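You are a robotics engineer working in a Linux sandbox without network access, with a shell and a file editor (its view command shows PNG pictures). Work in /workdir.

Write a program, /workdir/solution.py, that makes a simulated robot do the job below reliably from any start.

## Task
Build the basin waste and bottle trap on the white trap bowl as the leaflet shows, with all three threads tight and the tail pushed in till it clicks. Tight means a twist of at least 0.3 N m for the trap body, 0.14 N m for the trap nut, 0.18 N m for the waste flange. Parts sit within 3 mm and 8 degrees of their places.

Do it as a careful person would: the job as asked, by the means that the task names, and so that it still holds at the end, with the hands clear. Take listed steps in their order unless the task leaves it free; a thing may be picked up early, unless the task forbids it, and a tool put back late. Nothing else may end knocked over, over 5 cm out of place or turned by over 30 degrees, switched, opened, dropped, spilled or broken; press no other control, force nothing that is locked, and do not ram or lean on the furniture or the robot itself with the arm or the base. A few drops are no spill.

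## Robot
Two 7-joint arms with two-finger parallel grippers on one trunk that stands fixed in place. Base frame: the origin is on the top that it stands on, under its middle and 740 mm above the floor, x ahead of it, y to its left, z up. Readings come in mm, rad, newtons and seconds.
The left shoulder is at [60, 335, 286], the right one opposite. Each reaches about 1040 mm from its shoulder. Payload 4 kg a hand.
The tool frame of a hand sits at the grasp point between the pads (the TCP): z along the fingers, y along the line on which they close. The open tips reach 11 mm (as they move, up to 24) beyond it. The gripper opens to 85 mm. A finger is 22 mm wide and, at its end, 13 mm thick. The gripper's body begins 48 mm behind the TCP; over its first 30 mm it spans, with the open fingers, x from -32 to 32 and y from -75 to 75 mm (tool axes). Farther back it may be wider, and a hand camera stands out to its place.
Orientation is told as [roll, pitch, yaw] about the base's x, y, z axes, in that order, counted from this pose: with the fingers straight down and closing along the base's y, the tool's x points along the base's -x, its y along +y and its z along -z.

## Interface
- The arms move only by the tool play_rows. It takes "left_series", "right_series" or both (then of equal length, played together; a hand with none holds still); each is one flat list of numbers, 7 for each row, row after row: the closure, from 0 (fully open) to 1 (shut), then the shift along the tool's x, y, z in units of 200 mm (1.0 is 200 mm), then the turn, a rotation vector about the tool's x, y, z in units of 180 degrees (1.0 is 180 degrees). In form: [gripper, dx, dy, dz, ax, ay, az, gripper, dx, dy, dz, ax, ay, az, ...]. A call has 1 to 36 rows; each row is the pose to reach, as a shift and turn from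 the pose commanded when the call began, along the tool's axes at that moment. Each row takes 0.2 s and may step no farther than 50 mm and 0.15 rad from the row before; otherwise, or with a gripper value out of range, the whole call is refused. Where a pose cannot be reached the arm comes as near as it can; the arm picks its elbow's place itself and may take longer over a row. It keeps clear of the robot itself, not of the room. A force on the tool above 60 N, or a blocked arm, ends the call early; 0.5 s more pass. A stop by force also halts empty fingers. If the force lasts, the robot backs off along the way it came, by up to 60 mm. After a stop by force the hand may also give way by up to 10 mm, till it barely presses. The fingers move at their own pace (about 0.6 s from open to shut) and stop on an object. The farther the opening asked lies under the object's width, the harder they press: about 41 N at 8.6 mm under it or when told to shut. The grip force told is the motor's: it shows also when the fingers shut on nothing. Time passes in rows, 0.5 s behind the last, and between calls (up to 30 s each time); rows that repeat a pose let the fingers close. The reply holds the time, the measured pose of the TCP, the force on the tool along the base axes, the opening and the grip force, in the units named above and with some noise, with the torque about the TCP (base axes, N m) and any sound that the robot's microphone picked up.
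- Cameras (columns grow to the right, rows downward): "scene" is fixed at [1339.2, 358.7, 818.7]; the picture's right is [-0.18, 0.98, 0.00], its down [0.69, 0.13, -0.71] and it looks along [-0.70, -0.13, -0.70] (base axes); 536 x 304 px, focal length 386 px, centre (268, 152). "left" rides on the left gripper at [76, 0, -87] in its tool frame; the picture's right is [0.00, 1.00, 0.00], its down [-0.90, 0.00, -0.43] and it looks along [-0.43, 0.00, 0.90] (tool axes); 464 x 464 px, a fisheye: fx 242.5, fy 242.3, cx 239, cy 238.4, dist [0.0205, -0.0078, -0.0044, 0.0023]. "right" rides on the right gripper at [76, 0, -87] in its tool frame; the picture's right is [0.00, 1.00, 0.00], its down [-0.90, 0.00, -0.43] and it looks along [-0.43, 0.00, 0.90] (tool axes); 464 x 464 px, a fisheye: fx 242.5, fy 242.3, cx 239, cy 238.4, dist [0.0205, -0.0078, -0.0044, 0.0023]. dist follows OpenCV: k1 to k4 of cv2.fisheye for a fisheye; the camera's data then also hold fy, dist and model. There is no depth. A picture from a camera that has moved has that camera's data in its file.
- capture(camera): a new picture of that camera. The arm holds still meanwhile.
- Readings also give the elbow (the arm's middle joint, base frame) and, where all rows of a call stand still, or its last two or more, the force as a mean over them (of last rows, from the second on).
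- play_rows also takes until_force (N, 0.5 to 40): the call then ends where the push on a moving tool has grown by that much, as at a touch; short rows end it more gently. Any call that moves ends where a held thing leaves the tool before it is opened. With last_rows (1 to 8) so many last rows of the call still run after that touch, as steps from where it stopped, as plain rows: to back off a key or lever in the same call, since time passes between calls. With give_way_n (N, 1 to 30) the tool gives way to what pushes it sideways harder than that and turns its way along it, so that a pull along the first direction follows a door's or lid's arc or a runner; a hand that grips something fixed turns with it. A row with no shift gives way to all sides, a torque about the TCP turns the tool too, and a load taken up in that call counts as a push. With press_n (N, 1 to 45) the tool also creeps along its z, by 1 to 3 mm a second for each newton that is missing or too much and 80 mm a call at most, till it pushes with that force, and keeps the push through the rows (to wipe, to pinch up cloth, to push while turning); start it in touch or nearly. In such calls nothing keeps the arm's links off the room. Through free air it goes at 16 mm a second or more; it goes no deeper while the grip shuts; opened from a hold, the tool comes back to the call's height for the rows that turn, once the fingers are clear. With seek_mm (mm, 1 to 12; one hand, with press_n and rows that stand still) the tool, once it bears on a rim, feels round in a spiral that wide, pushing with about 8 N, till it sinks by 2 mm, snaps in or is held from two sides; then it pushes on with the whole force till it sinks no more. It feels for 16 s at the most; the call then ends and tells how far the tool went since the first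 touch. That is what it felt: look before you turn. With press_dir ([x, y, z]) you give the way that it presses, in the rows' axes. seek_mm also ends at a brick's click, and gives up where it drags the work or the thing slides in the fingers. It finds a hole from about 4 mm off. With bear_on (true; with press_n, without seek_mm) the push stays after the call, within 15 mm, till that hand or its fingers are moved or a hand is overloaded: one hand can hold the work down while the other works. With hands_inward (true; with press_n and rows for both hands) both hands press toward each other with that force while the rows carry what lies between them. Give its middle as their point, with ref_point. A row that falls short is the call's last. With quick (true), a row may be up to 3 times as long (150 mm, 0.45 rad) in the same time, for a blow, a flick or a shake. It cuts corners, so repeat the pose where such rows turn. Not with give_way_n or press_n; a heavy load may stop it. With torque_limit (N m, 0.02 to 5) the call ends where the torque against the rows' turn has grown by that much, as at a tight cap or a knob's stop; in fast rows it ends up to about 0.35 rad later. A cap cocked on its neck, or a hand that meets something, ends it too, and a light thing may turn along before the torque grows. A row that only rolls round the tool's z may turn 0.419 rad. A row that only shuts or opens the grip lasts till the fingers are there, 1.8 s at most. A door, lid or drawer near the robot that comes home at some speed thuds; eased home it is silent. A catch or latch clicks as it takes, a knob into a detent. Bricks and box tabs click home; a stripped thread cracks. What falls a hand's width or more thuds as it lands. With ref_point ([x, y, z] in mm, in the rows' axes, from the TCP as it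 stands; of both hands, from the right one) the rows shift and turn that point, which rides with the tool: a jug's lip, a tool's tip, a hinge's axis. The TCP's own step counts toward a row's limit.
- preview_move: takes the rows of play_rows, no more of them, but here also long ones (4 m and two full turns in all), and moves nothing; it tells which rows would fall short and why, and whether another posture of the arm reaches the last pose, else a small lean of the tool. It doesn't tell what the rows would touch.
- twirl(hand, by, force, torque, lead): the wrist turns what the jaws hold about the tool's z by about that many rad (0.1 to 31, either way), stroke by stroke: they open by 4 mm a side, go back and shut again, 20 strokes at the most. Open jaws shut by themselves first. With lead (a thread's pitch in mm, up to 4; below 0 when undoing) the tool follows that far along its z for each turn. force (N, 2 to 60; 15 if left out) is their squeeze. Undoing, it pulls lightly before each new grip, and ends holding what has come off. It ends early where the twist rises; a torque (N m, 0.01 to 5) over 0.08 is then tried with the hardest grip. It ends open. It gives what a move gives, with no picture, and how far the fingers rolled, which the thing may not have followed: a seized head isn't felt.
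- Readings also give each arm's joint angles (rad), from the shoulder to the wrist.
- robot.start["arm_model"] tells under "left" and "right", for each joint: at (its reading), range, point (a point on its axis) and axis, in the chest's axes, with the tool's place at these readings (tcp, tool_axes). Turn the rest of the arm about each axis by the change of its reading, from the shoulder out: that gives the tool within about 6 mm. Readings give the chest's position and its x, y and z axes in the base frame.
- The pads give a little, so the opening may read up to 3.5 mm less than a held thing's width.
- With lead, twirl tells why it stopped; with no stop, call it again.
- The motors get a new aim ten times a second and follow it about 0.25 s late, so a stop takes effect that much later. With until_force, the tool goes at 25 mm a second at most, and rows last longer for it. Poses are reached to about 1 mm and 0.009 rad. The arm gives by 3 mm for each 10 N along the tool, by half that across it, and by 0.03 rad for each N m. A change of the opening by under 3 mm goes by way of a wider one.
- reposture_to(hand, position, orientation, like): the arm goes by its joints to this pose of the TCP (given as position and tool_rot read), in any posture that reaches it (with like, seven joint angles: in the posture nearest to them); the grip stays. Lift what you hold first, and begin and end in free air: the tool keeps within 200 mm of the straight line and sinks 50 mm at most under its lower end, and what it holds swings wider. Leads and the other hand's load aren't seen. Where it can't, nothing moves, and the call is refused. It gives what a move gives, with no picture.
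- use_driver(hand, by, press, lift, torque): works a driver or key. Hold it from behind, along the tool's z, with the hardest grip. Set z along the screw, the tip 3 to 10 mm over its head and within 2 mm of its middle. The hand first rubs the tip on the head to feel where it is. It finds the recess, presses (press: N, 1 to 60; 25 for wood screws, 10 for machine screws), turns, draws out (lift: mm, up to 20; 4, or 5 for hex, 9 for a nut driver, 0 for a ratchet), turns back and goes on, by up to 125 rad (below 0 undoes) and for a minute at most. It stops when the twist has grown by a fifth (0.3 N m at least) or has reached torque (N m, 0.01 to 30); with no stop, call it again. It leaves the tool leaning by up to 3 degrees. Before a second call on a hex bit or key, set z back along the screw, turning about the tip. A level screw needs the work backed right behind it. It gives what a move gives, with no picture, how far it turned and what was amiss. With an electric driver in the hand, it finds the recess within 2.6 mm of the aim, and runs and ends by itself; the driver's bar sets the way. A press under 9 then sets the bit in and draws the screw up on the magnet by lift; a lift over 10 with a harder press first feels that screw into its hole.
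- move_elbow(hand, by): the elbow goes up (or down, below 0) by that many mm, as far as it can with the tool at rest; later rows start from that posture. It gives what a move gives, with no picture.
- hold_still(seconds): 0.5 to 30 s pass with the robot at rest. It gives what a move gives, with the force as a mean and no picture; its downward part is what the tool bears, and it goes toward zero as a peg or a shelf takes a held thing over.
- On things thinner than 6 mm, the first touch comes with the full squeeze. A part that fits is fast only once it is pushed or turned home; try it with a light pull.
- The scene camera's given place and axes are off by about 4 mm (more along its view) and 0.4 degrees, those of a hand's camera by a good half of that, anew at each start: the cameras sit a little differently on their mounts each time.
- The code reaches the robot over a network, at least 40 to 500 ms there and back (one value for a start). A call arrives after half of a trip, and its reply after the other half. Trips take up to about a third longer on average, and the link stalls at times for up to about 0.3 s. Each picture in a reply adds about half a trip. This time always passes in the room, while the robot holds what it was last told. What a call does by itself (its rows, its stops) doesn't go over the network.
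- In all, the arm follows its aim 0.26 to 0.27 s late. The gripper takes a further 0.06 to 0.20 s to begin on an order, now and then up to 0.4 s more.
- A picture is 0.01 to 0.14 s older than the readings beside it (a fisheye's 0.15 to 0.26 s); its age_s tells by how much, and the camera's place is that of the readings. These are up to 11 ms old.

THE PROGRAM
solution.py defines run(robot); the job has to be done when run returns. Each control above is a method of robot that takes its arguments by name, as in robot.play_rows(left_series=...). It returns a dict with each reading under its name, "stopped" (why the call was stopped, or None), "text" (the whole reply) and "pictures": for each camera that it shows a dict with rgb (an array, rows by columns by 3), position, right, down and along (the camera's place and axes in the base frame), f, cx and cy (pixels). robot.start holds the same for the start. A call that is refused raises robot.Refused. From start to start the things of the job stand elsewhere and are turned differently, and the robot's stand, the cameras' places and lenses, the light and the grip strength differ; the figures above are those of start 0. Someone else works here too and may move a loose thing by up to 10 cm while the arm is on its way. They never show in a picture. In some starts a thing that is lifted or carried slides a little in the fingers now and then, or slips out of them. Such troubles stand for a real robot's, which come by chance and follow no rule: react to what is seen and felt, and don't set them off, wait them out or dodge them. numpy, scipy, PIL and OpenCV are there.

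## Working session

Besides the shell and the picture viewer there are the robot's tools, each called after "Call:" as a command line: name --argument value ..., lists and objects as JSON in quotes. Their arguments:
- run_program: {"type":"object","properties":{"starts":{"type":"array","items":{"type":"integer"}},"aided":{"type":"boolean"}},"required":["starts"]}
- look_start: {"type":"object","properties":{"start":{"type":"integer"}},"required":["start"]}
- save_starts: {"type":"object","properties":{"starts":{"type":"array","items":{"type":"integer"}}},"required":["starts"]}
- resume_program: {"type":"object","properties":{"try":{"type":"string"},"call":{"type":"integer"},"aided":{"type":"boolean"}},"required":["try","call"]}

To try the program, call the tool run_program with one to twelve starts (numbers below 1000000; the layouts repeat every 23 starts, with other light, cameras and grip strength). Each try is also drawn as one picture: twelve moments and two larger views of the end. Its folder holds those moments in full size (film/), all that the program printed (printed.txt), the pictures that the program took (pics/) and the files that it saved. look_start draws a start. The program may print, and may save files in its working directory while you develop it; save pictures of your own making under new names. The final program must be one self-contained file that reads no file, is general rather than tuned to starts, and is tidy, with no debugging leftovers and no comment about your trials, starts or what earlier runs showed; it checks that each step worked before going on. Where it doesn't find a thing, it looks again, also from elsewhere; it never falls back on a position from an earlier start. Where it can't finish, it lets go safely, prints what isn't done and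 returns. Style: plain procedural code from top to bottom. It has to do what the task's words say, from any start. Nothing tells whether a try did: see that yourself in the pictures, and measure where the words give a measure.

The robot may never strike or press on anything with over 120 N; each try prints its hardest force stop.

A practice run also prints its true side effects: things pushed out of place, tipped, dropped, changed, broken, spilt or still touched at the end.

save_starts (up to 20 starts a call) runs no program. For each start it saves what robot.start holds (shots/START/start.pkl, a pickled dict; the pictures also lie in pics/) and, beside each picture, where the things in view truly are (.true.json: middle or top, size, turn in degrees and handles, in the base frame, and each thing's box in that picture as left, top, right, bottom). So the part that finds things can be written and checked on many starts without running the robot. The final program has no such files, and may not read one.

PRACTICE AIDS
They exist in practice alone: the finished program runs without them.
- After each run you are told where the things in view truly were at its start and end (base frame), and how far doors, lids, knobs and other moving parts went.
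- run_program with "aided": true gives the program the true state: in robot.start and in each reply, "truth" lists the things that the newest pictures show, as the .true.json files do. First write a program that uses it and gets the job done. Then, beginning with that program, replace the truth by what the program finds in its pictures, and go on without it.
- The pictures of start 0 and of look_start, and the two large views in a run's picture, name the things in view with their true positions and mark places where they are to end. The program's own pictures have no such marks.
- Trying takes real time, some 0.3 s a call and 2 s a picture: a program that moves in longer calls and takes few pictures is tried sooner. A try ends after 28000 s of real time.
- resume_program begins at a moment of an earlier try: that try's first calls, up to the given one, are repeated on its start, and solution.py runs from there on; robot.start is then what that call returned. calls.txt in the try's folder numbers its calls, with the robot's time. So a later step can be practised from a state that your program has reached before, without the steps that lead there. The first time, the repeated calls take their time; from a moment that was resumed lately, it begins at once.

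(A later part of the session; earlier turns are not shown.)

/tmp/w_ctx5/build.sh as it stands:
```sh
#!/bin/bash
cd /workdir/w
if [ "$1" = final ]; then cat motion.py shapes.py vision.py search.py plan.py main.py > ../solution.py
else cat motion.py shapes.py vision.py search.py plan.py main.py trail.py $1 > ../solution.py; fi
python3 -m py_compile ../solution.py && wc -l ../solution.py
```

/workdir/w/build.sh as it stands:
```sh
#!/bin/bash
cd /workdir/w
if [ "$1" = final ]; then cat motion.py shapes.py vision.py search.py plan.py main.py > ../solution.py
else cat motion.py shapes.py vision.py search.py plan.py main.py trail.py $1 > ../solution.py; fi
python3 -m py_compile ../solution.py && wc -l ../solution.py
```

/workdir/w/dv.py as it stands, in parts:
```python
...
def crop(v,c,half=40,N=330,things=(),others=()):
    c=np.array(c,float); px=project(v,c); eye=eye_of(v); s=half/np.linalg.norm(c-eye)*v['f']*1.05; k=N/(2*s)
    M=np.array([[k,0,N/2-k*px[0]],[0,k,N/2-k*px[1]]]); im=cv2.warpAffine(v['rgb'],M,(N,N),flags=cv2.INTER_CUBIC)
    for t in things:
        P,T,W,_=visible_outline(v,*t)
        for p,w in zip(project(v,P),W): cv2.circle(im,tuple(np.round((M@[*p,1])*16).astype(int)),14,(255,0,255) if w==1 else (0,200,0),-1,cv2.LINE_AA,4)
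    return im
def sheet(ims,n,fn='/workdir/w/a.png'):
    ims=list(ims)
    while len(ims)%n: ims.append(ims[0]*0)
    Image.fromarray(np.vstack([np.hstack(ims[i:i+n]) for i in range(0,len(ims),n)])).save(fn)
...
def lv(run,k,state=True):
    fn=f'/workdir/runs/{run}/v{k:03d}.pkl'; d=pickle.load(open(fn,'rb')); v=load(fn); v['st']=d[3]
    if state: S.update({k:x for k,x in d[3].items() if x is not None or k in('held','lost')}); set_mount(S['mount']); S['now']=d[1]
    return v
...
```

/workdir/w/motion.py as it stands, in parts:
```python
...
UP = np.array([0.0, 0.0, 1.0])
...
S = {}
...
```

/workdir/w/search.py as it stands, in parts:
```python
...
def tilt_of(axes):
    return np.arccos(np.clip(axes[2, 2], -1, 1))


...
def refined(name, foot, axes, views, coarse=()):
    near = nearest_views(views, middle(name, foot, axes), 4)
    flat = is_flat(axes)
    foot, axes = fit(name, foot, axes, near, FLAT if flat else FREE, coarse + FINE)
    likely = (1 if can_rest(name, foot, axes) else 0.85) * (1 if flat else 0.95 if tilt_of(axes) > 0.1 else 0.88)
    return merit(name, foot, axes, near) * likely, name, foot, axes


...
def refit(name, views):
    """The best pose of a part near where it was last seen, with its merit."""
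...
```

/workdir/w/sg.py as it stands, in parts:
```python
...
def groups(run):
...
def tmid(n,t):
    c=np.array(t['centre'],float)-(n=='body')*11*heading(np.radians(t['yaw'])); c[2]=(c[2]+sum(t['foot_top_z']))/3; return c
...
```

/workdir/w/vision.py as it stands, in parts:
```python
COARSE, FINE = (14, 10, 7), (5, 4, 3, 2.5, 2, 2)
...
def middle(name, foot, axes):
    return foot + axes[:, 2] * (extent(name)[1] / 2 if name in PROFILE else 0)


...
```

```bash
cd /workdir; cat w/main.py w/trail.py
```

```text
def straighten(place, yaw):
    """Bring the left arm, by its joints, into its easy posture with the fingers straight down."""
    reposture("left", place, tool(yaw), left_posture(place, tool(yaw)))


def start_up(robot):
    S.update(robot=robot, now=dict(robot.start), heard="", closure={"left": 0.0, "right": 0.0}, held=None, lost=None,
             things={}, stack={}, chest=np.array(robot.start["chest position"]))
    S["model"] = {hand: {key: np.array(value) for key, value in arm.items()}
                  for hand, arm in robot.start["arm_model"].items()}
    S["mount stiffness"] = np.diag(1 / np.array([1.5, 1.5, 3, 0.4, 0.4, 0.4]) ** 2)
    set_mount(np.zeros(6))
    shift(UP * max(0, 330 - pose()[0][2]))
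    move([480, 330, 330])
    straighten(np.array([480, 330, 300.0]), np.radians(135))


def looks_from(poses):
    return [look() for found in poses if found and go(*found)]


def survey(spin):
    """Look over the whole table and find all parts that are still loose."""
    S["closure"]["left"] = 0.0
    boxes, cloud, poses = moving_boxes(), obstacles(), []
    for *place, yaw, lean in LOOKOUTS:
        axes = tool(np.radians(yaw) + spin, UP * np.cos(lean) - heading(azimuth_of(place)) * np.sin(lean))
        poses.append((raised(np.array(place, float), axes, boxes, cloud), axes))
    views = looks_from(poses)
    if not S["stack"] and not find_furniture(views):
        return False
    search([name for name in PARTS if name not in S["stack"]], views)
    if not S["stack"]:
        flat = [(name, foot, axes, nearest_views(views, foot, 5), FLAT) for name, foot, axes in known() if is_flat(axes)]
        S["board"], *poses = calibrate([("board", *S["board"], views, FLAT)] + flat, (3, 2.5, 2, 2), 0.02)
        S["things"].update((sighting[0], found) for sighting, found in zip(flat, poses))
    return True


def hunt(name, count):
    """Find a part that is not where it was thought to be: by turns near that place and all over the table."""
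    around, S["lost"], S["closure"]["left"] = S["lost"], None, 0.0
    if around is not None and S["stack"] and np.linalg.norm((around - axis_for(name))[:2]) < 60:
        check_stack(name)
        if name in S["stack"] or name in S["things"]:
            return
    if around is None or count % 2:
        survey(0.4 * (count // 2) * (-1) ** (count // 2))
    else:
        around = around * [1, 1, 0]
        views = looks_from([view_pose(around, np.pi + azimuth_of(around) + spin, 210) for spin in (-1.6, 0, 1.6)])
        search([name], views, around, 190, doubt=0.7)


def lose(name):
    S["lost"] = middle(name, *S["things"].pop(name))


def confirm(name, views):
    """Fit a part to close views; the last of them has to show it too. A part that they don't show counts as lost."""
    value, _, foot, axes = refit(name, views)
    if min(value, merit(name, foot, axes, views[-1:]) + 0.1) < 0.6:
        lose(name)
        return False
    if is_flat(axes) and value > 0.8 and len(views) > 1:
        foot, axes = calibrate([(name, foot, axes, views, FLAT)], (3, 2.5, 2), 0.1)[0]
    S["things"][name] = foot, axes
    return True


def inspect(name):
    """Look at a part from the side and then from where the fingers go in. Gives the way to take it, or None."""
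    grasp = best_grasp(name)
    S["closure"]["left"] = 0.0
    views = looks_from([side_view(name, yaw_of(grasp[1] if grasp else pose()[1]))])
    for _ in range(3):
        if grasp:
            S["closure"]["left"] = max(0, 1 - (grasp[2] + SPARE) / 85.3)
        nearer = looks_from([(standoff(name, *grasp[:2]), grasp[1]) if grasp else side_view(name, yaw_of(pose()[1]))])
        if not nearer:
            break
        views += nearer
        if not confirm(name, views):
            return None
        planned, grasp = grasp, best_grasp(name)
        if planned and grasp and planned[2] == grasp[2] and np.linalg.norm(planned[1] - grasp[1]) < 0.2:
            return grasp
    lose(name)
    return None


def note_held(name, foot, own):
    """Note how a part lies in the hand, given its pose in the room."""
    place, axes = pose()
    S["held"] = name, (foot - place) @ axes, axes.T @ own


def held_pose():
    (_, foot, own), (place, axes) = S["held"], pose()
    return place + axes @ foot, axes @ own


def holding():
    """Whether the part is still between the fingers; if not, note where it left them."""
    rest()
    if S["now"]["left_width"] < 2.5:
        S["lost"], S["held"] = held_pose()[0], None
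    return S["held"] is not None


def lift(way):
    """Raise the held part; one that is caught is let go and looked for anew. Tells whether it is still in the hand."""
    free = shift(way, pace=6, until_force=20)
    if holding() and not free:
        S["lost"] = held_pose()[0]
        let_go()
    return S["held"] is not None


def pick(name):
    grasp = inspect(name)
    if not grasp:
        return
    place, axes, width = grasp
    ready = standoff(name, place, axes)
    settle(ready, axes)
    if move(place, axes, pace=4, until_force=6):
        settle(place, axes)
    if np.linalg.norm(pose()[0] - place) < 2 and abs(jaws(0) - width) < 3.5:
        note_held(name, *S["things"].pop(name))
        lift(30 * unit(UP - axes[:, 2]))
    else:
        jaws(width + SPARE)
        move(ready, axes, pace=10)


def slid():
    """Look how the part lies between the fingers, and note it. Tells whether that is far from what was thought."""
    name, (foot, own), views, (place, axes) = S["held"][0], held_pose(), [look()], pose()
    pads, found = place + axes[:, 2] * 15, []
    for across, deep, pitch in product((0, -5, 5), (0, -4, 5), (0, -0.2, 0.2)):
        swung = turn(axes[:, 1] * pitch)
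        guess = fit(name, pads + swung @ (foot - pads) + axes @ [across, 0, deep], swung @ own, views, FREE)
        off = middle(name, *guess) - middle(name, foot, own)
        moved = max(np.linalg.norm(off) / 3, np.linalg.norm(guess[1][:, 2] - own[:, 2]) / 0.08)
        if abs(off @ axes[:, 1]) < 2.5:
            found.append((merit(name, *guess, views) * (1 - 0.06 * min(moved, 2.5)), moved, guess))
    value, moved, guess = max(found, key=lambda offer: offer[0], default=(0, 0, None))
    if value > 0.55:
        note_held(name, *guess)
    return value > 0.55 and moved > 1


def let_go():
    """Open the fingers round the part and draw them back."""
    S["held"] = None
    jaws(S["now"]["left_width"] + SPARE)
    shift(-pose()[1][:, 2] * 50, pace=12)


def set_down(spots):
    """Stand the held part on one of these spots. Tells whether it was let go there."""
    for _ in range(3):
        found = landing(spots)
        if not found:
            return False
        arrived = go(found[0] + UP * 25, found[1])
        if not holding() or not arrived:
            return False
        if not slid():
            break
    move(found[0] - UP * 8, found[1], pace=2, until_force=4)
    if not holding():
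        return False
    name, (foot, own) = S["held"][0], held_pose()
    let_go()
    S["things"][name] = np.r_[foot[:2], ground(foot)], swing(own[:, 2], UP) @ own
    return True


def stack_top():
    return max(foot[2] + extent(name)[1] for name, (foot, _) in S["stack"].items())


def axis_for(name):
    return S["stack"][PARTS[name]["on"]][0] * [1, 1, 0]


def working_yaw(spin=0.0):
    """The left hand's yaw over the stack at which it stays clear of the right hand."""
    return np.arctan2(-S["edge"][0][1], -S["edge"][0][0]) + 0.61 + spin


def looks_over(place, spins):
    return looks_from([(place, tool(working_yaw(spin))) for spin in spins])


def hold_bowl():
    """Take the standing bowl in the right hand, which holds it for the rest of the job, and measure its axis."""
    S["closure"]["left"] = 0.0
    spot = S["things"]["bowl"][0]
    aside = spot - S["edge"][0] * 90 + UP * 250
    views = looks_over(spot + UP * 130, (1.57, 0))
    if not views or not confirm("bowl", views) or S["things"]["bowl"][1][2, 2] < 0.99 or not go(aside, tool(working_yaw())):
        return
    place, axes = holding_pose(S["things"]["bowl"][0])
    clear = place - axes[:, 2] * 90 + UP * 110
    reposture("right", clear, axes, right_posture(clear, axes))
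    move(place - axes[:, 2] * 70 + UP * 10, axes, "right")
    move(place - axes[:, 2] * 70, axes, "right", pace=5, until_force=10)
    if confirm("bowl", [look()]) and np.linalg.norm(S["things"]["bowl"][0] - spot) < 10:
        if move(place, axes, "right", pace=5, until_force=10) and abs(jaws(0, "right") - 55.7) < 3:
            foot = S["things"]["bowl"][0]
            views = looks_over(foot + UP * 135, (0, 1.57, -1.0))
            S["things"].pop("bowl")
            S["stack"]["bowl"] = calibrate([("bowl", foot, np.eye(3), views, FLAT)], (5, 4, 3, 2.5, 2, 2), 0.1)[0][0], np.eye(3)
            return
    jaws(85.3, "right")
    move(place - axes[:, 2] * 70, axes, "right", pace=10)
    move(clear, axes, "right")


def over_stack(name, height):
    """The hand's pose in which the held part stands upright on the stack's axis, its foot at this height."""
    _, foot, own = S["held"]
    axes = tool(working_yaw(1.57 if "thread" in PARTS[name] else 0))
    axes = swing(axes @ own[:, 2], UP) @ axes
    return axis_for(name) + UP * height - axes @ foot, axes


def well_held(name):
    """Whether the part lies in the hand so that it can be put in its place, and turned there if it has a thread."""
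    _, foot, own = S["held"]
    lean, width = np.arccos(min(1, -own[2, 2])), PARTS[name]["grips"][0][3]
    if abs(S["now"]["left_width"] - width) > 3.5:
        return False
    if "thread" in PARTS[name]:
        return lean < 0.12 and abs(middle(name, foot, own)[0]) < 5
    return lean < (0.12 if name == "tail" else 0.3)


def lower(name):
    """Lower the held part into its place. Where it stops short it is felt round for; the seal, which would tip in the
    fingers, is tried a little to the side instead. Tells whether it got there."""
    height, force = PARTS[name]["rest"], {"tail": 16, "seal": 3}.get(name, 5)
    asides = [0] + [heading(2.4 * k) * (0.9 + 0.12 * k) for k in range(10) if name == "seal"]
    S["heard"] = ""
    for aside in asides:
        place, axes = over_stack(name, stack_top() + 4.5)
        move(place + aside, axes, pace=4, until_force=5)
        settle(place + aside, axes)
        place = over_stack(name, height - (0 if name == "seal" else 2.5))[0]
        move(place + aside, axes, pace=0.7 if name == "seal" else 2, until_force=force)
        if not holding():
            return False
        short = held_pose()[0][2] > height + 2.5 and "snap" not in S["heard"]
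        if not short:
            break
    if short and name != "seal":
        play("left", [pose()] * 3, press_n=force + 5, seek_mm=3, press_dir=(-axes[2]).tolist())
    if name == "tail" and "snap" not in S["heard"] and held_pose()[0][2] < height + 25:
        move(*over_stack(name, height - 12), pace=1.5, until_force=25)
    return holding() and ("snap" in S["heard"] if name == "tail" else held_pose()[0][2] < height + 3.3)


def tighten(aim):
    """Grip hard and turn on in small steps till both wrists feel this twist. Tells whether they did."""
    if S["now"]["left_joint angles"][6] > 2.2:
        move(pose()[0], turn(UP * 1.5) @ pose()[1])
    jaws(0)
    for _ in range(20):
        place, axes = pose()
        play("left", [(place, axes @ turn(UP * 0.01))] * 3)
        if (S["now"]["left_wrist_torque"][2] - S["now"]["right_wrist_torque"][2]) / 2 > aim:
            return True
    return False


def twirl(by, pitch, **options):
    reply = call("twirl", hand="left", by=by, force=14, lead=pitch * np.sign(by), **options)
    S["closure"]["left"] = 1 - reply["left_width"] / 85.3
    return reply


def screw(name):
    """Screw the held part down. Tells whether it is tight and all the way down; if not, it is undone again."""
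    (pitch, needed, aim), (height, _, depth, width) = PARTS[name]["thread"], PARTS[name]["grips"][0]
    travel, rolled = PARTS[name]["rest"] - PARTS[name]["seat"], 0
    for by in (2,) + (25,) * 6:
        reply = twirl(by, pitch, torque=0.9 * needed)
        rolled += abs(reply["fingers rolled"])
        sunk_by = rolled / (2 * np.pi) * pitch
        centred = axis_for(name) + UP * (PARTS[name]["rest"] - min(sunk_by, travel) + height - depth + tip_reach(width))
        move(centred, tool(yaw_of(pose()[1])), pace=2, until_force=5)
        if reply["stopped"] and tighten(aim):
            if sunk_by > 0.7 * travel:
                return True
            break
        if sunk_by > 2.5 * travel:
            break
    twirl(-min(rolled + 4, 25), pitch)
    jaws(0)
    note_held(name, axis_for(name) + UP * (pose()[0][2] - height + depth - tip_reach(width)), np.eye(3))
    return False


def check_stack(name, felt=False):
    """Look at the stack from two sides, and note the part as in its place, as loose up there or as lost.
    Less is asked of the pictures where the hand has felt it go home."""
    shape, seat = "barrel" if name == "body" else name, axis_for(name) + UP * PARTS[name]["seat"]
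    top = max(stack_top(), seat[2] + extent(name)[1])
    S["closure"]["left"] = 0.0
    views = looks_over(axis_for(name) + UP * max(top + 55, 135), (0, 1.57))
    seated = fit(shape, seat, np.eye(3), views, FLAT)[0], np.eye(3)
    loose = []
    for height, angle in product(np.linspace(seat[2] + 4, max(stack_top(), seat[2] + 8), 3), np.arange(7)):
        foot, axes = fit(shape, axis_for(name) + UP * height, turn(heading(angle * np.pi / 3) * 0.25 * (angle > 0)), views, FREE)
        if np.linalg.norm(foot - seated[0]) > 2.5 or tilt_of(axes) > 0.12:
            loose.append((merit(shape, foot, axes, views), foot, axes))
    value, foot, axes = max(loose, key=lambda offer: offer[0], default=(0, None, None))
    least = max(0.35, 0.6 * value) if felt else max(0.55, 0.75 * value)
    if merit(shape, *seated, views) > least and np.linalg.norm(seated[0] - seat) < 3:
        S["stack"][name] = seated
    elif value > 0.6:
        rolls = [axes @ turn(UP * roll) for roll in np.arange(0, 2 * np.pi, 0.1 if name == "body" else 7)]
        S["things"][name] = foot, max(rolls, key=lambda rolled: support(name, foot, rolled, views))
    else:
        S["lost"] = seat - 70 * S["edge"][0]


def insert(name):
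    """Put the held part in its place on the stack. Tells whether the hand is empty afterwards."""
    threaded = "thread" in PARTS[name]
    for _ in range(5):
        if not well_held(name):
            return False
        arrived = go(*over_stack(name, stack_top() + 22))
        if not holding():
            return True
        if not arrived or slid() or not well_held(name):
            continue
        if lower(name) and (not threaded or screw(name)):
            let_go()
            if threaded:
                shift(UP * 30)
                straighten(pose()[0], working_yaw())
            check_stack(name, threaded or name == "tail")
            return True
        if not S["held"] or not lift(UP * max(5, stack_top() + 22 - held_pose()[0][2])):
            return True
    return False


def add(name):
    """Take a part from wherever it is to its place. Tells whether it is there."""
    hunts = 0
    for _ in range(20):
        if name in S["stack"] or hunts > 5:
            break
        if S["held"] and name == "bowl":
            if set_down(work_spots()):
                hold_bowl()
        elif S["held"]:
            if not insert(name):
                set_down(free_spots())
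        elif name in S["things"]:
            pick(name)
        else:
            hunt(name, hunts)
            hunts += 1
    return name in S["stack"]


def withdraw():
    """Set down what the left hand may still hold, and take both hands clear of the work."""
    for _ in range(3):
        if S["held"] and holding():
            set_down(free_spots())
    if S["held"]:
        shift(UP * (10 - pose()[0][2]), pace=4, until_force=5)
        let_go()
    S["closure"]["left"] = 0.0
    go(np.array([480.0, 300, 300]), tool(np.pi))
    if S["closure"]["right"]:
        jaws(85.3, "right")
        shift(-pose("right")[1][:, 2] * 85, "right", pace=10)


def run(robot):
    try:
        start_up(robot)
        if any(survey(spin) for spin in (0, 0.4, -0.4)):
            for name in PARTS:
                if not add(name):
                    break
    except robot.Refused as refusal:
        print("A move was refused:", refusal)
    withdraw()
    missing = [name for name in PARTS if name not in S["stack"]]
    print("Not done, still to be fitted: " + ", ".join(missing) if missing else "The trap is built.")


# ---------------- development trailer ----------------
import pickle, time, traceback
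np.set_printoptions(precision=2, suppress=True, linewidth=250)
D = dict(n=0, T={}, depth=0, calls=0)
def log(*a):
    with open('log.txt', 'a') as f: print('%6.1f' % S['now']['time_s'], ' ' * D['depth'], *a, file=f)
def ps(p): return '[%.1f %.1f %.1f]' % tuple(p)
def pz(f, R): return ps(f) + ('' if abs(R[2, 2]) > .9999 else ' T%.1f@%.0f' % (np.degrees(tilt_of(R)), np.degrees(np.arctan2(R[1, 2], R[0, 2]))))
def tfoot(n):
    t = D['T'].get(n)
    if not t: return ''
    c = np.array(t['centre'], float) - (n == 'body') * 11 * heading(np.radians(t['yaw']))
    return ' TRUE [%.0f %.0f] z%s T%s' % (c[0], c[1], t['foot_top_z'], t['tilt'])
_call = call
def call(name, **a):
    r = _call(name, **a); D['calls'] += 1
    extra = [l for l in r['text'].split('\n') if not l.startswith(('time_s', 'left_', 'right_', 'chest', 'left joints', 'right joints'))]
    h = 'right' if 'right_series' in a or a.get('hand') == 'right' else 'left'
    if extra or name != 'play_rows' or D.get('verbose'):
        log('  >', name, {k: v for k, v in a.items() if k not in ('left_series', 'right_series', 'position', 'orientation', 'like', 'press_dir')}, h, r[h + '_position'], 'F', r[h + '_force'], 'Mz', r['left_wrist_torque'][2], r['right_wrist_torque'][2], 'w', r[h + '_width'], 'j', np.round(r[h + '_joint angles'], 1)[[2, 6]],
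            '|'.join(extra).replace("; the commanded pose now lies on the row's line, as far along as the tool got", '').replace('the force on the tool changed by as much as was asked', 'touch'), '#%d' % D['calls'])
    return r
def look():
    rest(); r = S['robot'].capture(camera='left'); D['calls'] += 1; pic = r['pictures']['left']
    D['T'] = {t['name'].split()[-1]: t for t in r.get('truth') or []}
    st = {k: S.get(k) for k in ('things', 'stack', 'held', 'mount', 'board', 'leaflet', 'edge', 'green', 'closure', 'lost')}
    pickle.dump((pic, {k: v for k, v in S['now'].items() if k not in ('pictures', 'arm_model', 'truth')}, r.get('truth'), st), open('v%03d.pkl' % D['n'], 'wb'))
    if D.get('in') != 'survey': log('  look v%03d' % D['n'], ps(pose()[0]), 'yaw %.0f lean %.0f' % (np.degrees(yaw_of(pose()[1])), np.degrees(np.arccos(min(1, -pose()[1][2, 2])))), '#%d' % D['calls'])
    D['n'] += 1
    return view_of(pic)
def wrapped(fname, after=None, show=True):
    f = globals()[fname]
    def g(*a, **k):
        if show: log(fname, *[x for x in a if isinstance(x, (str, int, float))], '#%d' % D['calls'])
        D['depth'] += 1; old = D.get('in'); D['in'] = fname if show else old; t = time.process_time()
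        try: r = f(*a, **k)
        finally: D['depth'] -= 1; D['in'] = old
        D['cpu'] = time.process_time() - t
        if after: after(r, *a)
        return r
    globals()[fname] = g
def a_search(r, names, *a):
    log('search', r, 'cpu %.0f' % D['cpu'], 'mount', S['mount'], ' | '.join(n + ' ' + (pz(*S['things'][n]) if n in S['things'] else 'MISSING') for n in names))
def a_confirm(r, n, views): log('confirm', n, r, 'm %.2f/%.2f' % (D['refit'], D['merit']), pz(*S['things'][n]) if r else '', tfoot(n))
def a_grasp(r, n): log('grasp', n, r and (ps(r[0]), 'yaw %.0f lean %.0f w %.0f' % (np.degrees(yaw_of(r[1])), np.degrees(np.arccos(min(1, -r[1][2, 2]))), r[2])))
def hs():
    if not S['held']: return 'EMPTY'
    n, f, o = S['held']; return 'held %s pitch %.1f w %.1f world %s' % (ps(f), np.degrees(np.arctan2(o[0, 2], -o[2, 2])), S['now']['left_width'], pz(*held_pose()))
def a_slid(r):
    D['merits'] = D['merits'] or [0]
    log('slid', r, hs(), tfoot(S['held'][0]), 'm %.2f' % max(D['merits'] + [0]))
def a_merit(r, n, f, R, *a):
    D['merit'] = r; D.setdefault('merits', []).append(r); D.setdefault('fits', []).append((f, R))
def a_check(r, n, *a):
    log('check', n, 'SEATED ' + ps(S['stack'][n][0]) if n in S['stack'] else 'LOOSE ' + pz(*S['things'][n]) if n in S['things'] else 'MISSING', 'flat m %.2f' % D['merits'][-1], 'alt m %.2f' % max(D['merits'][:-1] + [0]), pz(*D['fits'][int(np.argmax(D['merits'][:-1] + [0]))]), tfoot(n))
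def fresh(fname):
    f = globals()[fname]
    def g(*a, **k):
        D['merits'] = []; D['fits'] = []; return f(*a, **k)
    globals()[fname] = g
def verbose(fname):
    f = globals()[fname]
    def g(*a, **k):
        D['verbose'] = True
        try: return f(*a, **k)
        finally: D['verbose'] = False
    globals()[fname] = g
wrapped('merit', a_merit, False); wrapped('refit', lambda r, *a: D.update(refit=r[0]), False)
wrapped('search', a_search, False); wrapped('confirm', a_confirm, False); wrapped('best_grasp', a_grasp, False)
fresh('slid'); wrapped('slid', a_slid, False); fresh('check_stack'); wrapped('check_stack', a_check, False)
wrapped('go', lambda r, p, R: r or log('GO FAILED', ps(p), 'at', ps(pose()[0])), False)
wrapped('landing', lambda r, *a: log('landing', r and (ps(r[0]), 'lean %.0f' % np.degrees(np.arccos(min(1, -r[1][2, 2]))))), False)
wrapped('pick', lambda r, n: log('picked', hs())); wrapped('lower', lambda r, n: log('lowered', r, hs(), S['heard']), False)
verbose('tighten'); wrapped('screw', lambda r, n: log('screwed', r), False)
wrapped('hold_bowl', lambda r: log('bowl', S['stack'].get('bowl', [None])[0], tfoot('bowl'), 'right', pose('right')[0], S['now']['right_width']))
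wrapped('survey', lambda r, *a: (log('surveyed', r, 'mount', S['mount']), pickle.dump(S.get('table'), open('table.pkl', 'wb'))))
for _n in ('hunt', 'set_down', 'insert', 'add', 'withdraw'): wrapped(_n)
_run = run
def run(robot):
    if os.path.exists('log.txt'): os.remove('log.txt')
    globals().get('variant', lambda r: 0)(robot)
    try: _run(robot)
    except Exception:
        log('CRASH', traceback.format_exc()); print('CRASH', traceback.format_exc()[-600:])
    log('END', list(S['stack']))
import os
```

```bash
cd /workdir; cat w/t35.py; w/build.sh; (timeout 400 python3 w/t35.py 021 0 > /tmp/a0.txt 2>&1 &  timeout 400 python3 w/t35.py 021 1 > /tmp/a1.txt 2>&1; wait); tail -n 30 /tmp/a0.txt /tmp/a1.txt | cut -c1-170
```

```text
exec(open('w/dv.py').read()); exec(open('w/sg.py').read())
R=sys.argv[1]; ok=0; T=[]
for run in sorted(x.split('/')[-1] for x in glob.glob(f'runs/{R}_*'))[int(sys.argv[2])::2]:
    for kind,n,ks,l in groups(run):
        if kind=='confirm':
            vs=[lv(run,k) for k in ks]; t=vs[-1]['truth'].get(n)
            if not t or n not in S['things']: continue
            g=S['things'][n]; c=tmid(n,t) if t['tilt']<20 or n!='body' else None
            if c is not None and np.linalg.norm((middle(n,*g)-c)[:2])>20: continue
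            if t['tilt']==0 and 'True' in l and ks[0]%3: continue
            t0=time.time(); r=refit(n,vs); T.append(time.time()-t0); e=middle(n,*r[2:])-c if c is not None else np.zeros(3); dt=np.degrees(tilt_of(r[3]))-t['tilt']
            if np.linalg.norm(e)>1.6 or abs(dt)>3 or r[0]<.75: print(run[-2:],n,ks,'T',t['tilt'],'guess err',middle(n,*g)-tmid(n,t),'refit %.2f'%r[0],e,round(dt),['%.2f'%merit(n,*r[2:],[v]) for v in vs])
            else: ok+=1
print('ok',ok,np.mean(T),np.max(T))
1576 ../solution.py
==> /tmp/a0.txt <==
59 gasket [67, 68] T 180 guess err [ 0.04  0.4  -0.22] refit 1.07 [-0.41  0.05 -0.2 ] -180 ['1.13', '0.93']
63 seal [57] T 20 guess err [0.47 0.37 0.94] refit 0.74 [ 0.78 -0.12  0.87] 0 ['0.92']
63 seal [67, 68] T 26 guess err [-0.44  0.04 -0.7 ] refit 0.75 [-0.33 -0.36  0.32] 0 ['1.00', '0.80']
65 seal [27] T 0 guess err [0.52 0.57 7.01] refit 0.68 [ 0.96 -0.28  4.53] 11 ['0.72']
65 gasket [71, 72] T 180 guess err [ 0.14 -0.04 -0.21] refit 0.95 [ 0.35 -0.13 -0.22] -180 ['1.02', '0.80']
65 gasket [73] T 180 guess err [ 0.28  0.17 -0.22] refit 1.01 [ 0.4  -0.23 -0.22] -180 ['1.01']
65 gasket [74] T 180 guess err [ 0.28 -0.3  -0.21] refit 0.84 [ 0.36  0.49 -0.22] -180 ['0.84']
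65 gasket [78, 79] T 180 guess err [ 0.45 -0.05 -0.22] refit 0.99 [ 0.62 -0.19 -0.22] -180 ['0.90', '0.94']
65 gasket [80] T 180 guess err [ 0.48 -0.4  -0.21] refit 0.90 [-0.08  0.51 -0.21] -180 ['0.90']
65 gasket [81] T 180 guess err [-0.09  0.51 -0.21] refit 0.99 [ 0.1  -0.19 -0.22] -180 ['0.99']
65 gasket [91, 92] T 180 guess err [ 0.45  0.02 -0.21] refit 0.92 [ 0.36 -0.08 -0.21] -180 ['1.00', '0.78']
65 gasket [93] T 180 guess err [ 0.55  0.04 -0.21] refit 0.98 [ 0.13 -0.2  -0.22] -180 ['0.98']
65 gasket [94] T 180 guess err [ 0.05 -0.27 -0.21] refit 0.77 [ 0.58  0.04 -0.21] -180 ['0.77']
65 gasket [98, 99] T 180 guess err [ 0.49  0.02 -0.22] refit 1.02 [ 0.43 -0.14 -0.22] -180 ['0.92', '1.04']
65 gasket [100] T 180 guess err [ 0.35 -0.3  -0.21] refit 0.92 [ 0.11  0.54 -0.21] -180 ['0.92']
65 gasket [101] T 180 guess err [ 0.06  0.47 -0.21] refit 1.01 [ 0.4  -0.29 -0.21] -180 ['1.01']
67 washer [52, 53] T 25 guess err [-0.55  0.53  0.39] refit 1.03 [-0.47 -0.13  0.97] 129 ['1.13', '0.94']
67 basket [88, 89] T 82 guess err [-0.55 -0.11  0.53] refit 0.68 [-1.68 -0.6  -1.03] 3 ['0.82', '0.53']
69 washer [36, 37] T 31 guess err [-0.21  1.07 -0.66] refit 1.07 [-0.46 -0.26  1.07] 118 ['1.16', '1.00']
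69 washer [38] T 31 guess err [-0.29  1.47  0.21] refit 0.98 [ 0.73 -1.61  2.36] 119 ['1.04']
69 washer [39] T 31 guess err [-0.64  0.23  0.28] refit 1.03 [ 0.26 -1.9   1.85] 119 ['1.08']
ok 45 1.0549866502935237 7.763226270675659

==> /tmp/a1.txt <==
62 washer [70, 71] T 13 guess err [-1.85  0.05 -6.83] refit 0.86 [ 0.14 -0.48  1.23] 153 ['1.07', '0.98']
64 washer [49] T 3 guess err [ 0.   -0.2   0.82] refit 0.93 [ 3.65 -0.83  7.38] 174 ['0.98']
70 washer [33, 34] T 25 guess err [-0.34 -0.3  -7.8 ] refit 1.06 [-0.09 -0.79  1.27] 129 ['1.13', '1.00']
70 washer [38, 39] T 25 guess err [-0.57 -0.42 -7.8 ] refit 1.05 [ 0.15 -0.83  1.45] 129 ['1.11', '1.00']
70 washer [49, 50] T 25 guess err [ 0.07  0.29 -2.41] refit 1.06 [ 0.12 -0.89  1.44] 130 ['1.11', '1.03']
ok 43 1.075952226916949 5.030530214309692
```

```bash
cd /workdir; cat w/dv.py w/sg.py; cat > w/t36.py <<'E'
exec(open('w/dv.py').read()); exec(open('w/sg.py').read())
R=sys.argv[1]
for run in sorted(x.split('/')[-1] for x in glob.glob(f'runs/{R}_*')):
    for kind,n,ks,l in groups(run):
        if kind=='confirm' and n=='washer':
            vs=[lv(run,k) for k in ks]; t=vs[-1]['truth'].get(n)
            if not t or n not in S['things']: continue
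            g=S['things'][n]; c=tmid(n,t)
            if np.linalg.norm((middle(n,*g)-c)[:2])>20: continue
            out=[]
            own0=g[1] if g[1][2,2]>0 else g[1]@np.diag([1,-1,-1])
            if t['tilt']<1: own0=np.eye(3)
            for own in (own0, own0@np.diag([1,-1,-1])):
                best=max((refined(n,c+UP*dz-middle(n,0,own),own,vs,co) for dz in ((0,) if t['tilt']<1 else (0,2,-2)) for co in ((),COARSE)),key=lambda o:o[0])
                out.append('%.2f T%3.0f e%s'%(best[0],np.degrees(tilt_of(best[3])),np.round(middle(n,*best[2:])-c,1)))
            print(run[-2:],ks,'T',t['tilt'],' | '.join(out))
E
python3 w/t36.py 021
```

```text
import pickle,glob,json,sys,time,os
os.environ['OMP_NUM_THREADS']=os.environ['OPENBLAS_NUM_THREADS']='1'
from PIL import Image
for f in ('motion','shapes','vision','search','plan','main'):
    if os.path.exists(f'/workdir/w/{f}.py'): exec(compile(open(f'/workdir/w/{f}.py').read(),f'/workdir/w/{f}.py','exec'))
cv2.setNumThreads(1)
np.set_printoptions(precision=2,suppress=True,linewidth=200)
set_mount(np.zeros(6)); S['mount stiffness']=np.diag(1/np.array([1.5,1.5,3,.4,.4,.4])**2); S.update(stack={},things={},held=None,heard='')
_d=pickle.load(open('/workdir/shots/0/start.pkl','rb')); S['chest']=np.array(_d['chest position']); S['model']={h:{k:np.array(v) for k,v in _d['arm_model'][h].items()} for h in('left','right')}
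NAMES='bowl seal tube body washer nut tail gasket flange basket cover'.split()
def load(fn):
    d=pickle.load(open(fn,'rb'))
    if isinstance(d,dict): d=(d,{},None)
    old=S.get('now'); S['now']=d[1]; v=view_of(d[0]); S['now']=old or d[1]; v['now']=d[1]; v['truth']={t['name'].split()[-1]:t for t in (d[2] if len(d)>2 and d[2] else [])}; return v
def crop(v,c,half=40,N=330,things=(),others=()):
    c=np.array(c,float); px=project(v,c); eye=eye_of(v); s=half/np.linalg.norm(c-eye)*v['f']*1.05; k=N/(2*s)
    M=np.array([[k,0,N/2-k*px[0]],[0,k,N/2-k*px[1]]]); im=cv2.warpAffine(v['rgb'],M,(N,N),flags=cv2.INTER_CUBIC)
    for t in things:
        P,T,W,_=visible_outline(v,*t)
        for p,w in zip(project(v,P),W): cv2.circle(im,tuple(np.round((M@[*p,1])*16).astype(int)),14,(255,0,255) if w==1 else (0,200,0),-1,cv2.LINE_AA,4)
    return im
def sheet(ims,n,fn='/workdir/w/a.png'):
    ims=list(ims)
    while len(ims)%n: ims.append(ims[0]*0)
    Image.fromarray(np.vstack([np.hstack(ims[i:i+n]) for i in range(0,len(ims),n)])).save(fn)
def truth(s):
    T={}
    for c in('scene','left','right'):
        for t in json.load(open(f'/workdir/shots/{s%23}/pics/000_{c}.true.json'))['things']: T[t['name'].split()[-1]]=t
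    if 'board' not in T: T['board']=dict(centre=[553,350,16],yaw=46,size=[330,235,31],tilt=0,foot_top_z=[0,31])
    return T
def tpose(n,t):
    R=turn(UP*np.radians(t['yaw'])); c=np.array(t['centre'],float)
    f=c-UP*t['size'][2]/2-(n=='body')*11*R[:,0]-(n=='leaflet')*96.5*R[:,1]
    if not t['tilt']: f[2]=t['foot_top_z'][0]
    return f,R
def lv(run,k,state=True):
    fn=f'/workdir/runs/{run}/v{k:03d}.pkl'; d=pickle.load(open(fn,'rb')); v=load(fn); v['st']=d[3]
    if state: S.update({k:x for k,x in d[3].items() if x is not None or k in('held','lost')}); set_mount(S['mount']); S['now']=d[1]
    return v
def looks(run):
    import re
    out=[]; cur=None
    for l in open(f'/workdir/runs/{run}/log.txt'):
        m=re.search(r' add (\w+)',l)
        if m: cur=m[1]
        m=re.search(r'look v(\d+)',l)
        if m: out.append([int(m[1]),cur,None])
        m=re.search(r' (confirm|slid|check|bowl) ',l[:30]+' ')
        if m and 'add' not in l and 'pick' not in l and 'grasp' not in l:
            for o in out[::-1]:
                if o[2]: break
                o[2]=m[1]
    return out
def recal(run):
    """calibrate from the survey as the program would; returns mount"""
    fn=f'/tmp/mount_{run}.pkl'
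    if os.path.exists(fn): return pickle.load(open(fn,'rb'))
    sv=[lv(run,k) for k in range(9)]; lv(run,9)
    flat=[(n,f,a,nearest_views(sv,f,5),FLAT) for n,f,a in known() if is_flat(a)]
    calibrate([('board',*S['board'],sv,FLAT)]+flat,(4,3,2.5,2,2)); pickle.dump(S['mount'],open(fn,'wb')); return S['mount']
# sightings with truth from aided runs
import re
HT=dict(bowl=60,seal=4,tube=90,body=78,washer=9,nut=21,tail=81,gasket=5,flange=18,basket=42,cover=26)
def groups(run):
    out=[];ks=[];cur=None
    for l in open(f'/workdir/runs/{run}/log.txt'):
        m=re.search(r' add (\w+)',l)
        if m: cur=m[1]
        m=re.search(r'look v(\d+)',l)
        if m: ks.append(int(m[1])); continue
        m=re.match(r' *[\d.]+ +(confirm|slid|check|bowl|search) ',l)
        if m:
            if ks and m[1]!='search': out.append((m[1],cur,ks[-3:],l))
            ks=[]
    return out
def tmid(n,t):
    c=np.array(t['centre'],float)-(n=='body')*11*heading(np.radians(t['yaw'])); c[2]=(c[2]+sum(t['foot_top_z']))/3; return c
def sightings(run):
    out=[]
    for kind,n,ks,l in groups(run):
        vs=[lv(run,k) for k in ks]; t=vs[-1]['truth'].get(n); t0=vs[0]['truth'].get(n)
        if not t or not t0 or t0['centre']!=t['centre']: continue
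        c=tmid(n,t); yaw=turn(UP*np.radians(t['yaw']))
        if kind=='slid':
            if not S['held'] or t['tilt']>8 or S['now']['left_width']<6: continue
            R=held_pose()[1]; R=swing(R[:,2],UP)@R if n!='body' else yaw
            out.append(dict(kind=kind,n=n,foot=c-UP*HT[n]/2,R=R,vs=vs,fr=[.12,.12,.1,1+t['tilt']*2,1+t['tilt']*2,30],stack=dict(S['stack']),t=t,c=c,ks=ks))
        elif t['tilt']==0 or (kind!='confirm' and t['tilt']<=1):
            f=np.r_[c[:2],t['foot_top_z'][0]]
            out.append(dict(kind=kind,n=n,foot=f,R=yaw,vs=vs,fr=[.3,.3,.03 if kind=='confirm' else .06,.05,.05,5],stack=dict(S['stack']),t=t,c=c,ks=ks))
    return out
59 [33, 34] T 29 1.01 T 27 e[-0.3 -0.7  0.9] | 0.95 T150 e[ 0.  -0.4  2.3]
59 [36, 37] T 0 1.08 T  0 e[-0.4  0.1  0. ] | 0.98 T180 e[-0.6 -0.2  0. ]
60 [33, 34] T 0 1.06 T  0 e[-0.3 -0.2 -0. ] | 1.08 T180 e[-0.4 -0.3  0. ]
61 [41, 42] T 0 1.12 T  0 e[ 0.8 -0.2 -0. ] | 1.08 T180 e[ 0.5 -0.1 -0. ]
61 [49, 50] T 0 1.09 T  0 e[ 0.2 -0.2 -0. ] | 1.04 T180 e[ 0.   0.1 -0. ]
62 [40, 41] T 0 1.03 T  0 e[-0.3 -0.1  0. ] | 0.96 T180 e[-0.3 -0.2  0. ]
62 [45, 46] T 13 0.68 T 21 e[-1.3 -0.1 -8.2] | 0.70 T179 e[ 0.3 -0.7  1.7]
62 [56, 57] T 13 0.60 T  3 e[ 0.6 -0.1 -1.3] | 0.79 T168 e[-0.1 -0.3  1.1]
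62 [70, 71] T 13 0.76 T 13 e[-0.1 -0.5  0.3] | 0.86 T166 e[ 0.2 -0.5  1.3]
62 [75, 76] T 13 0.60 T 16 e[-1.4 -0.7 -6.7] | 0.76 T169 e[ 0.1 -0.6  1.9]
64 [42, 43] T 0 1.13 T  0 e[-0.1  0.2  0. ] | 1.00 T180 e[-0.5  0.3  0. ]
64 [47, 48] T 3 0.92 T  2 e[-0.1 -0.2  0.8] | 0.91 T178 e[-0.  -0.2  1.6]
64 [49] T 3 0.79 T  1 e[ 0.7 -0.3  2.1] | 0.93 T177 e[ 3.6 -0.8  7.2]
65 [40, 41] T 0 0.99 T  0 e[-0.7 -0.2  0. ] | 0.84 T180 e[-0.7 -0.7  0. ]
67 [47, 48] T 25 1.04 T 25 e[-0.6  0.1  0.8] | 1.00 T154 e[-0.3 -0.1  1.7]
67 [52, 53] T 25 0.98 T 25 e[-0.8  0.1  0.1] | 1.03 T154 e[-0.5 -0.1  1. ]
67 [62, 63] T 0 1.14 T  0 e[ 0.  -0.5  0. ] | 1.00 T180 e[-0.3 -0.3  0. ]
68 [33, 34] T 0 1.10 T  0 e[-0.2 -0.3 -0. ] | 1.07 T180 e[-0.2 -0.5  0. ]
69 [36, 37] T 31 0.99 T 31 e[-0.7  0.1  0.3] | 1.07 T149 e[-0.5 -0.3  1.1]
69 [38] T 31 0.89 T 29 e[-0.5  0.1  0.6] | 0.98 T150 e[ 0.8 -1.6  2.4]
69 [39] T 31 0.87 T 29 e[-1.8  2.  -0.8] | 1.02 T150 e[ 0.3 -2.   1.9]
70 [33, 34] T 25 0.50 T  0 e[-0.1 -0.9  0. ] | 0.52 T180 e[-0.1 -0.6  2. ]
70 [38, 39] T 25 0.52 T  0 e[ 0.3 -0.9  0. ] | 0.50 T180 e[ 0.2 -0.6  2. ]
70 [49, 50] T 25 0.73 T 17 e[ 1.5 -0.1  0.9] | 1.01 T156 e[ 0.2 -0.7  1.2]
```

```bash
cd /workdir; cat > w/t37.py <<'E'
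exec(open('w/dv.py').read()); exec(open('w/sg.py').read())
ims=[]
for run,ks in (('021_start69',(36,37,38)),('021_start70',(33,34,49)),('021_start62',(56,57,71)),('021_start60',(33,34,35))):
    for k in ks:
        v=lv(run,k); t=v['truth']['washer']; ims.append(crop(v,tmid('washer',t),28,330))
sheet(ims,3+0*4)
E
python3 w/t37.py
```

```text
(no output)
```

View /workdir/w/a.png

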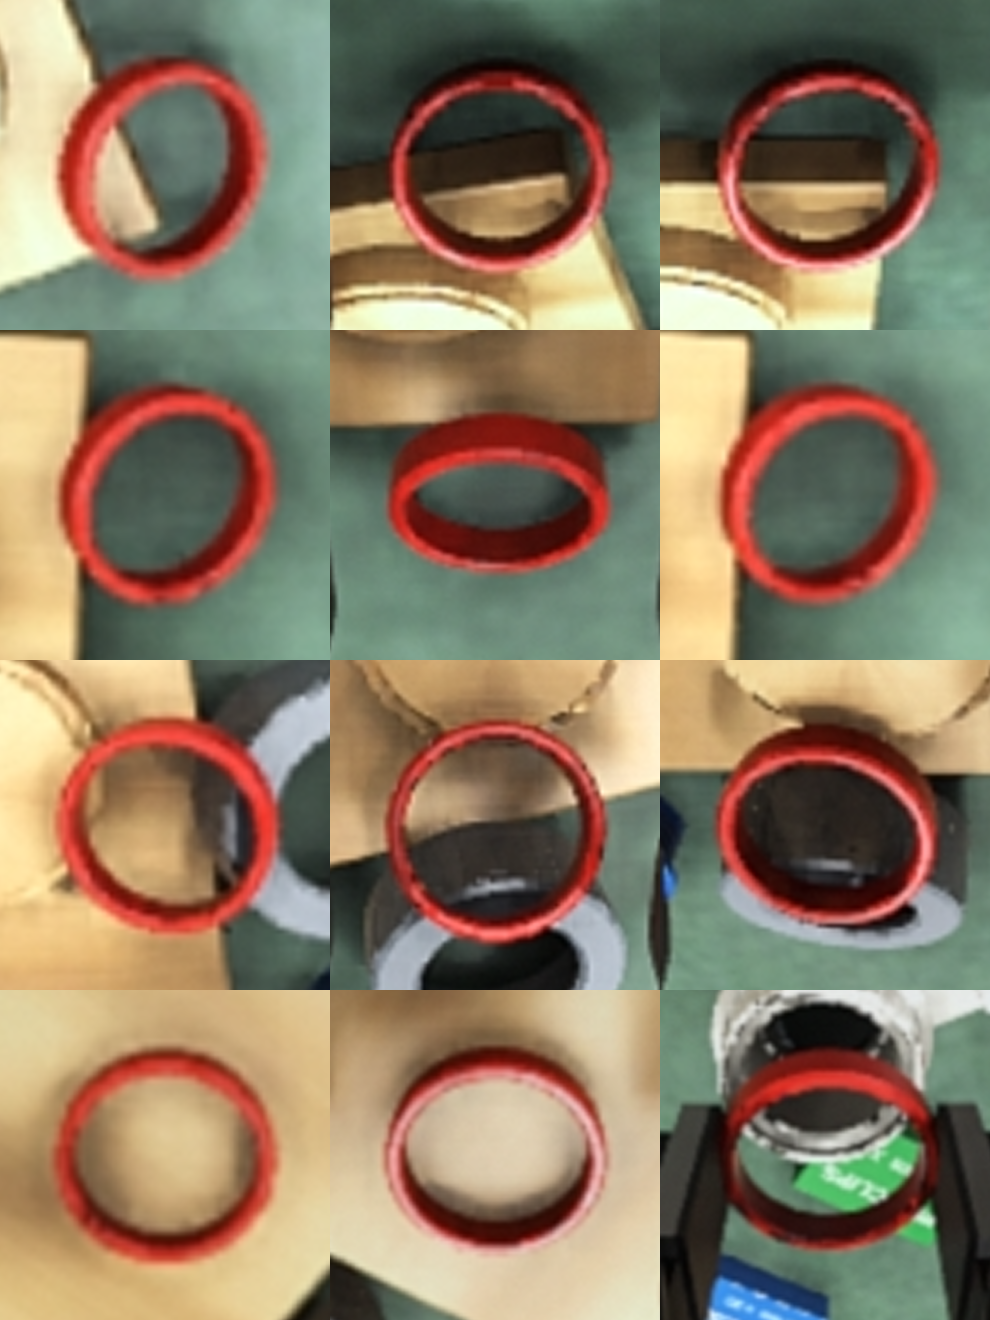

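```bash
cd /workdir; cat > w/t37.py <<'E'
exec(open('w/dv.py').read()); exec(open('w/sg.py').read())
ims=[]
for run,ks in (('021_start70',(33,34)),('021_start69',(36,37)),('021_start60',(33,34))):
    vs=[lv(run,k) for k in ks]; n='washer'; t=vs[-1]['truth'][n]; c=tmid(n,t)
    r=refit(n,vs); own0=r[3] if r[3][2,2]>0 else r[3]@np.diag([1,-1,-1])
    for own in (own0, own0@np.diag([1,-1,-1])):
        b=refined(n,c-middle(n,0,own),own,vs)
        for v in vs: ims.append(crop(v,c,25,330,[(n,*b[2:])]))
sheet(ims,4)
E
python3 w/t37.py
```

```text
(no output)
```

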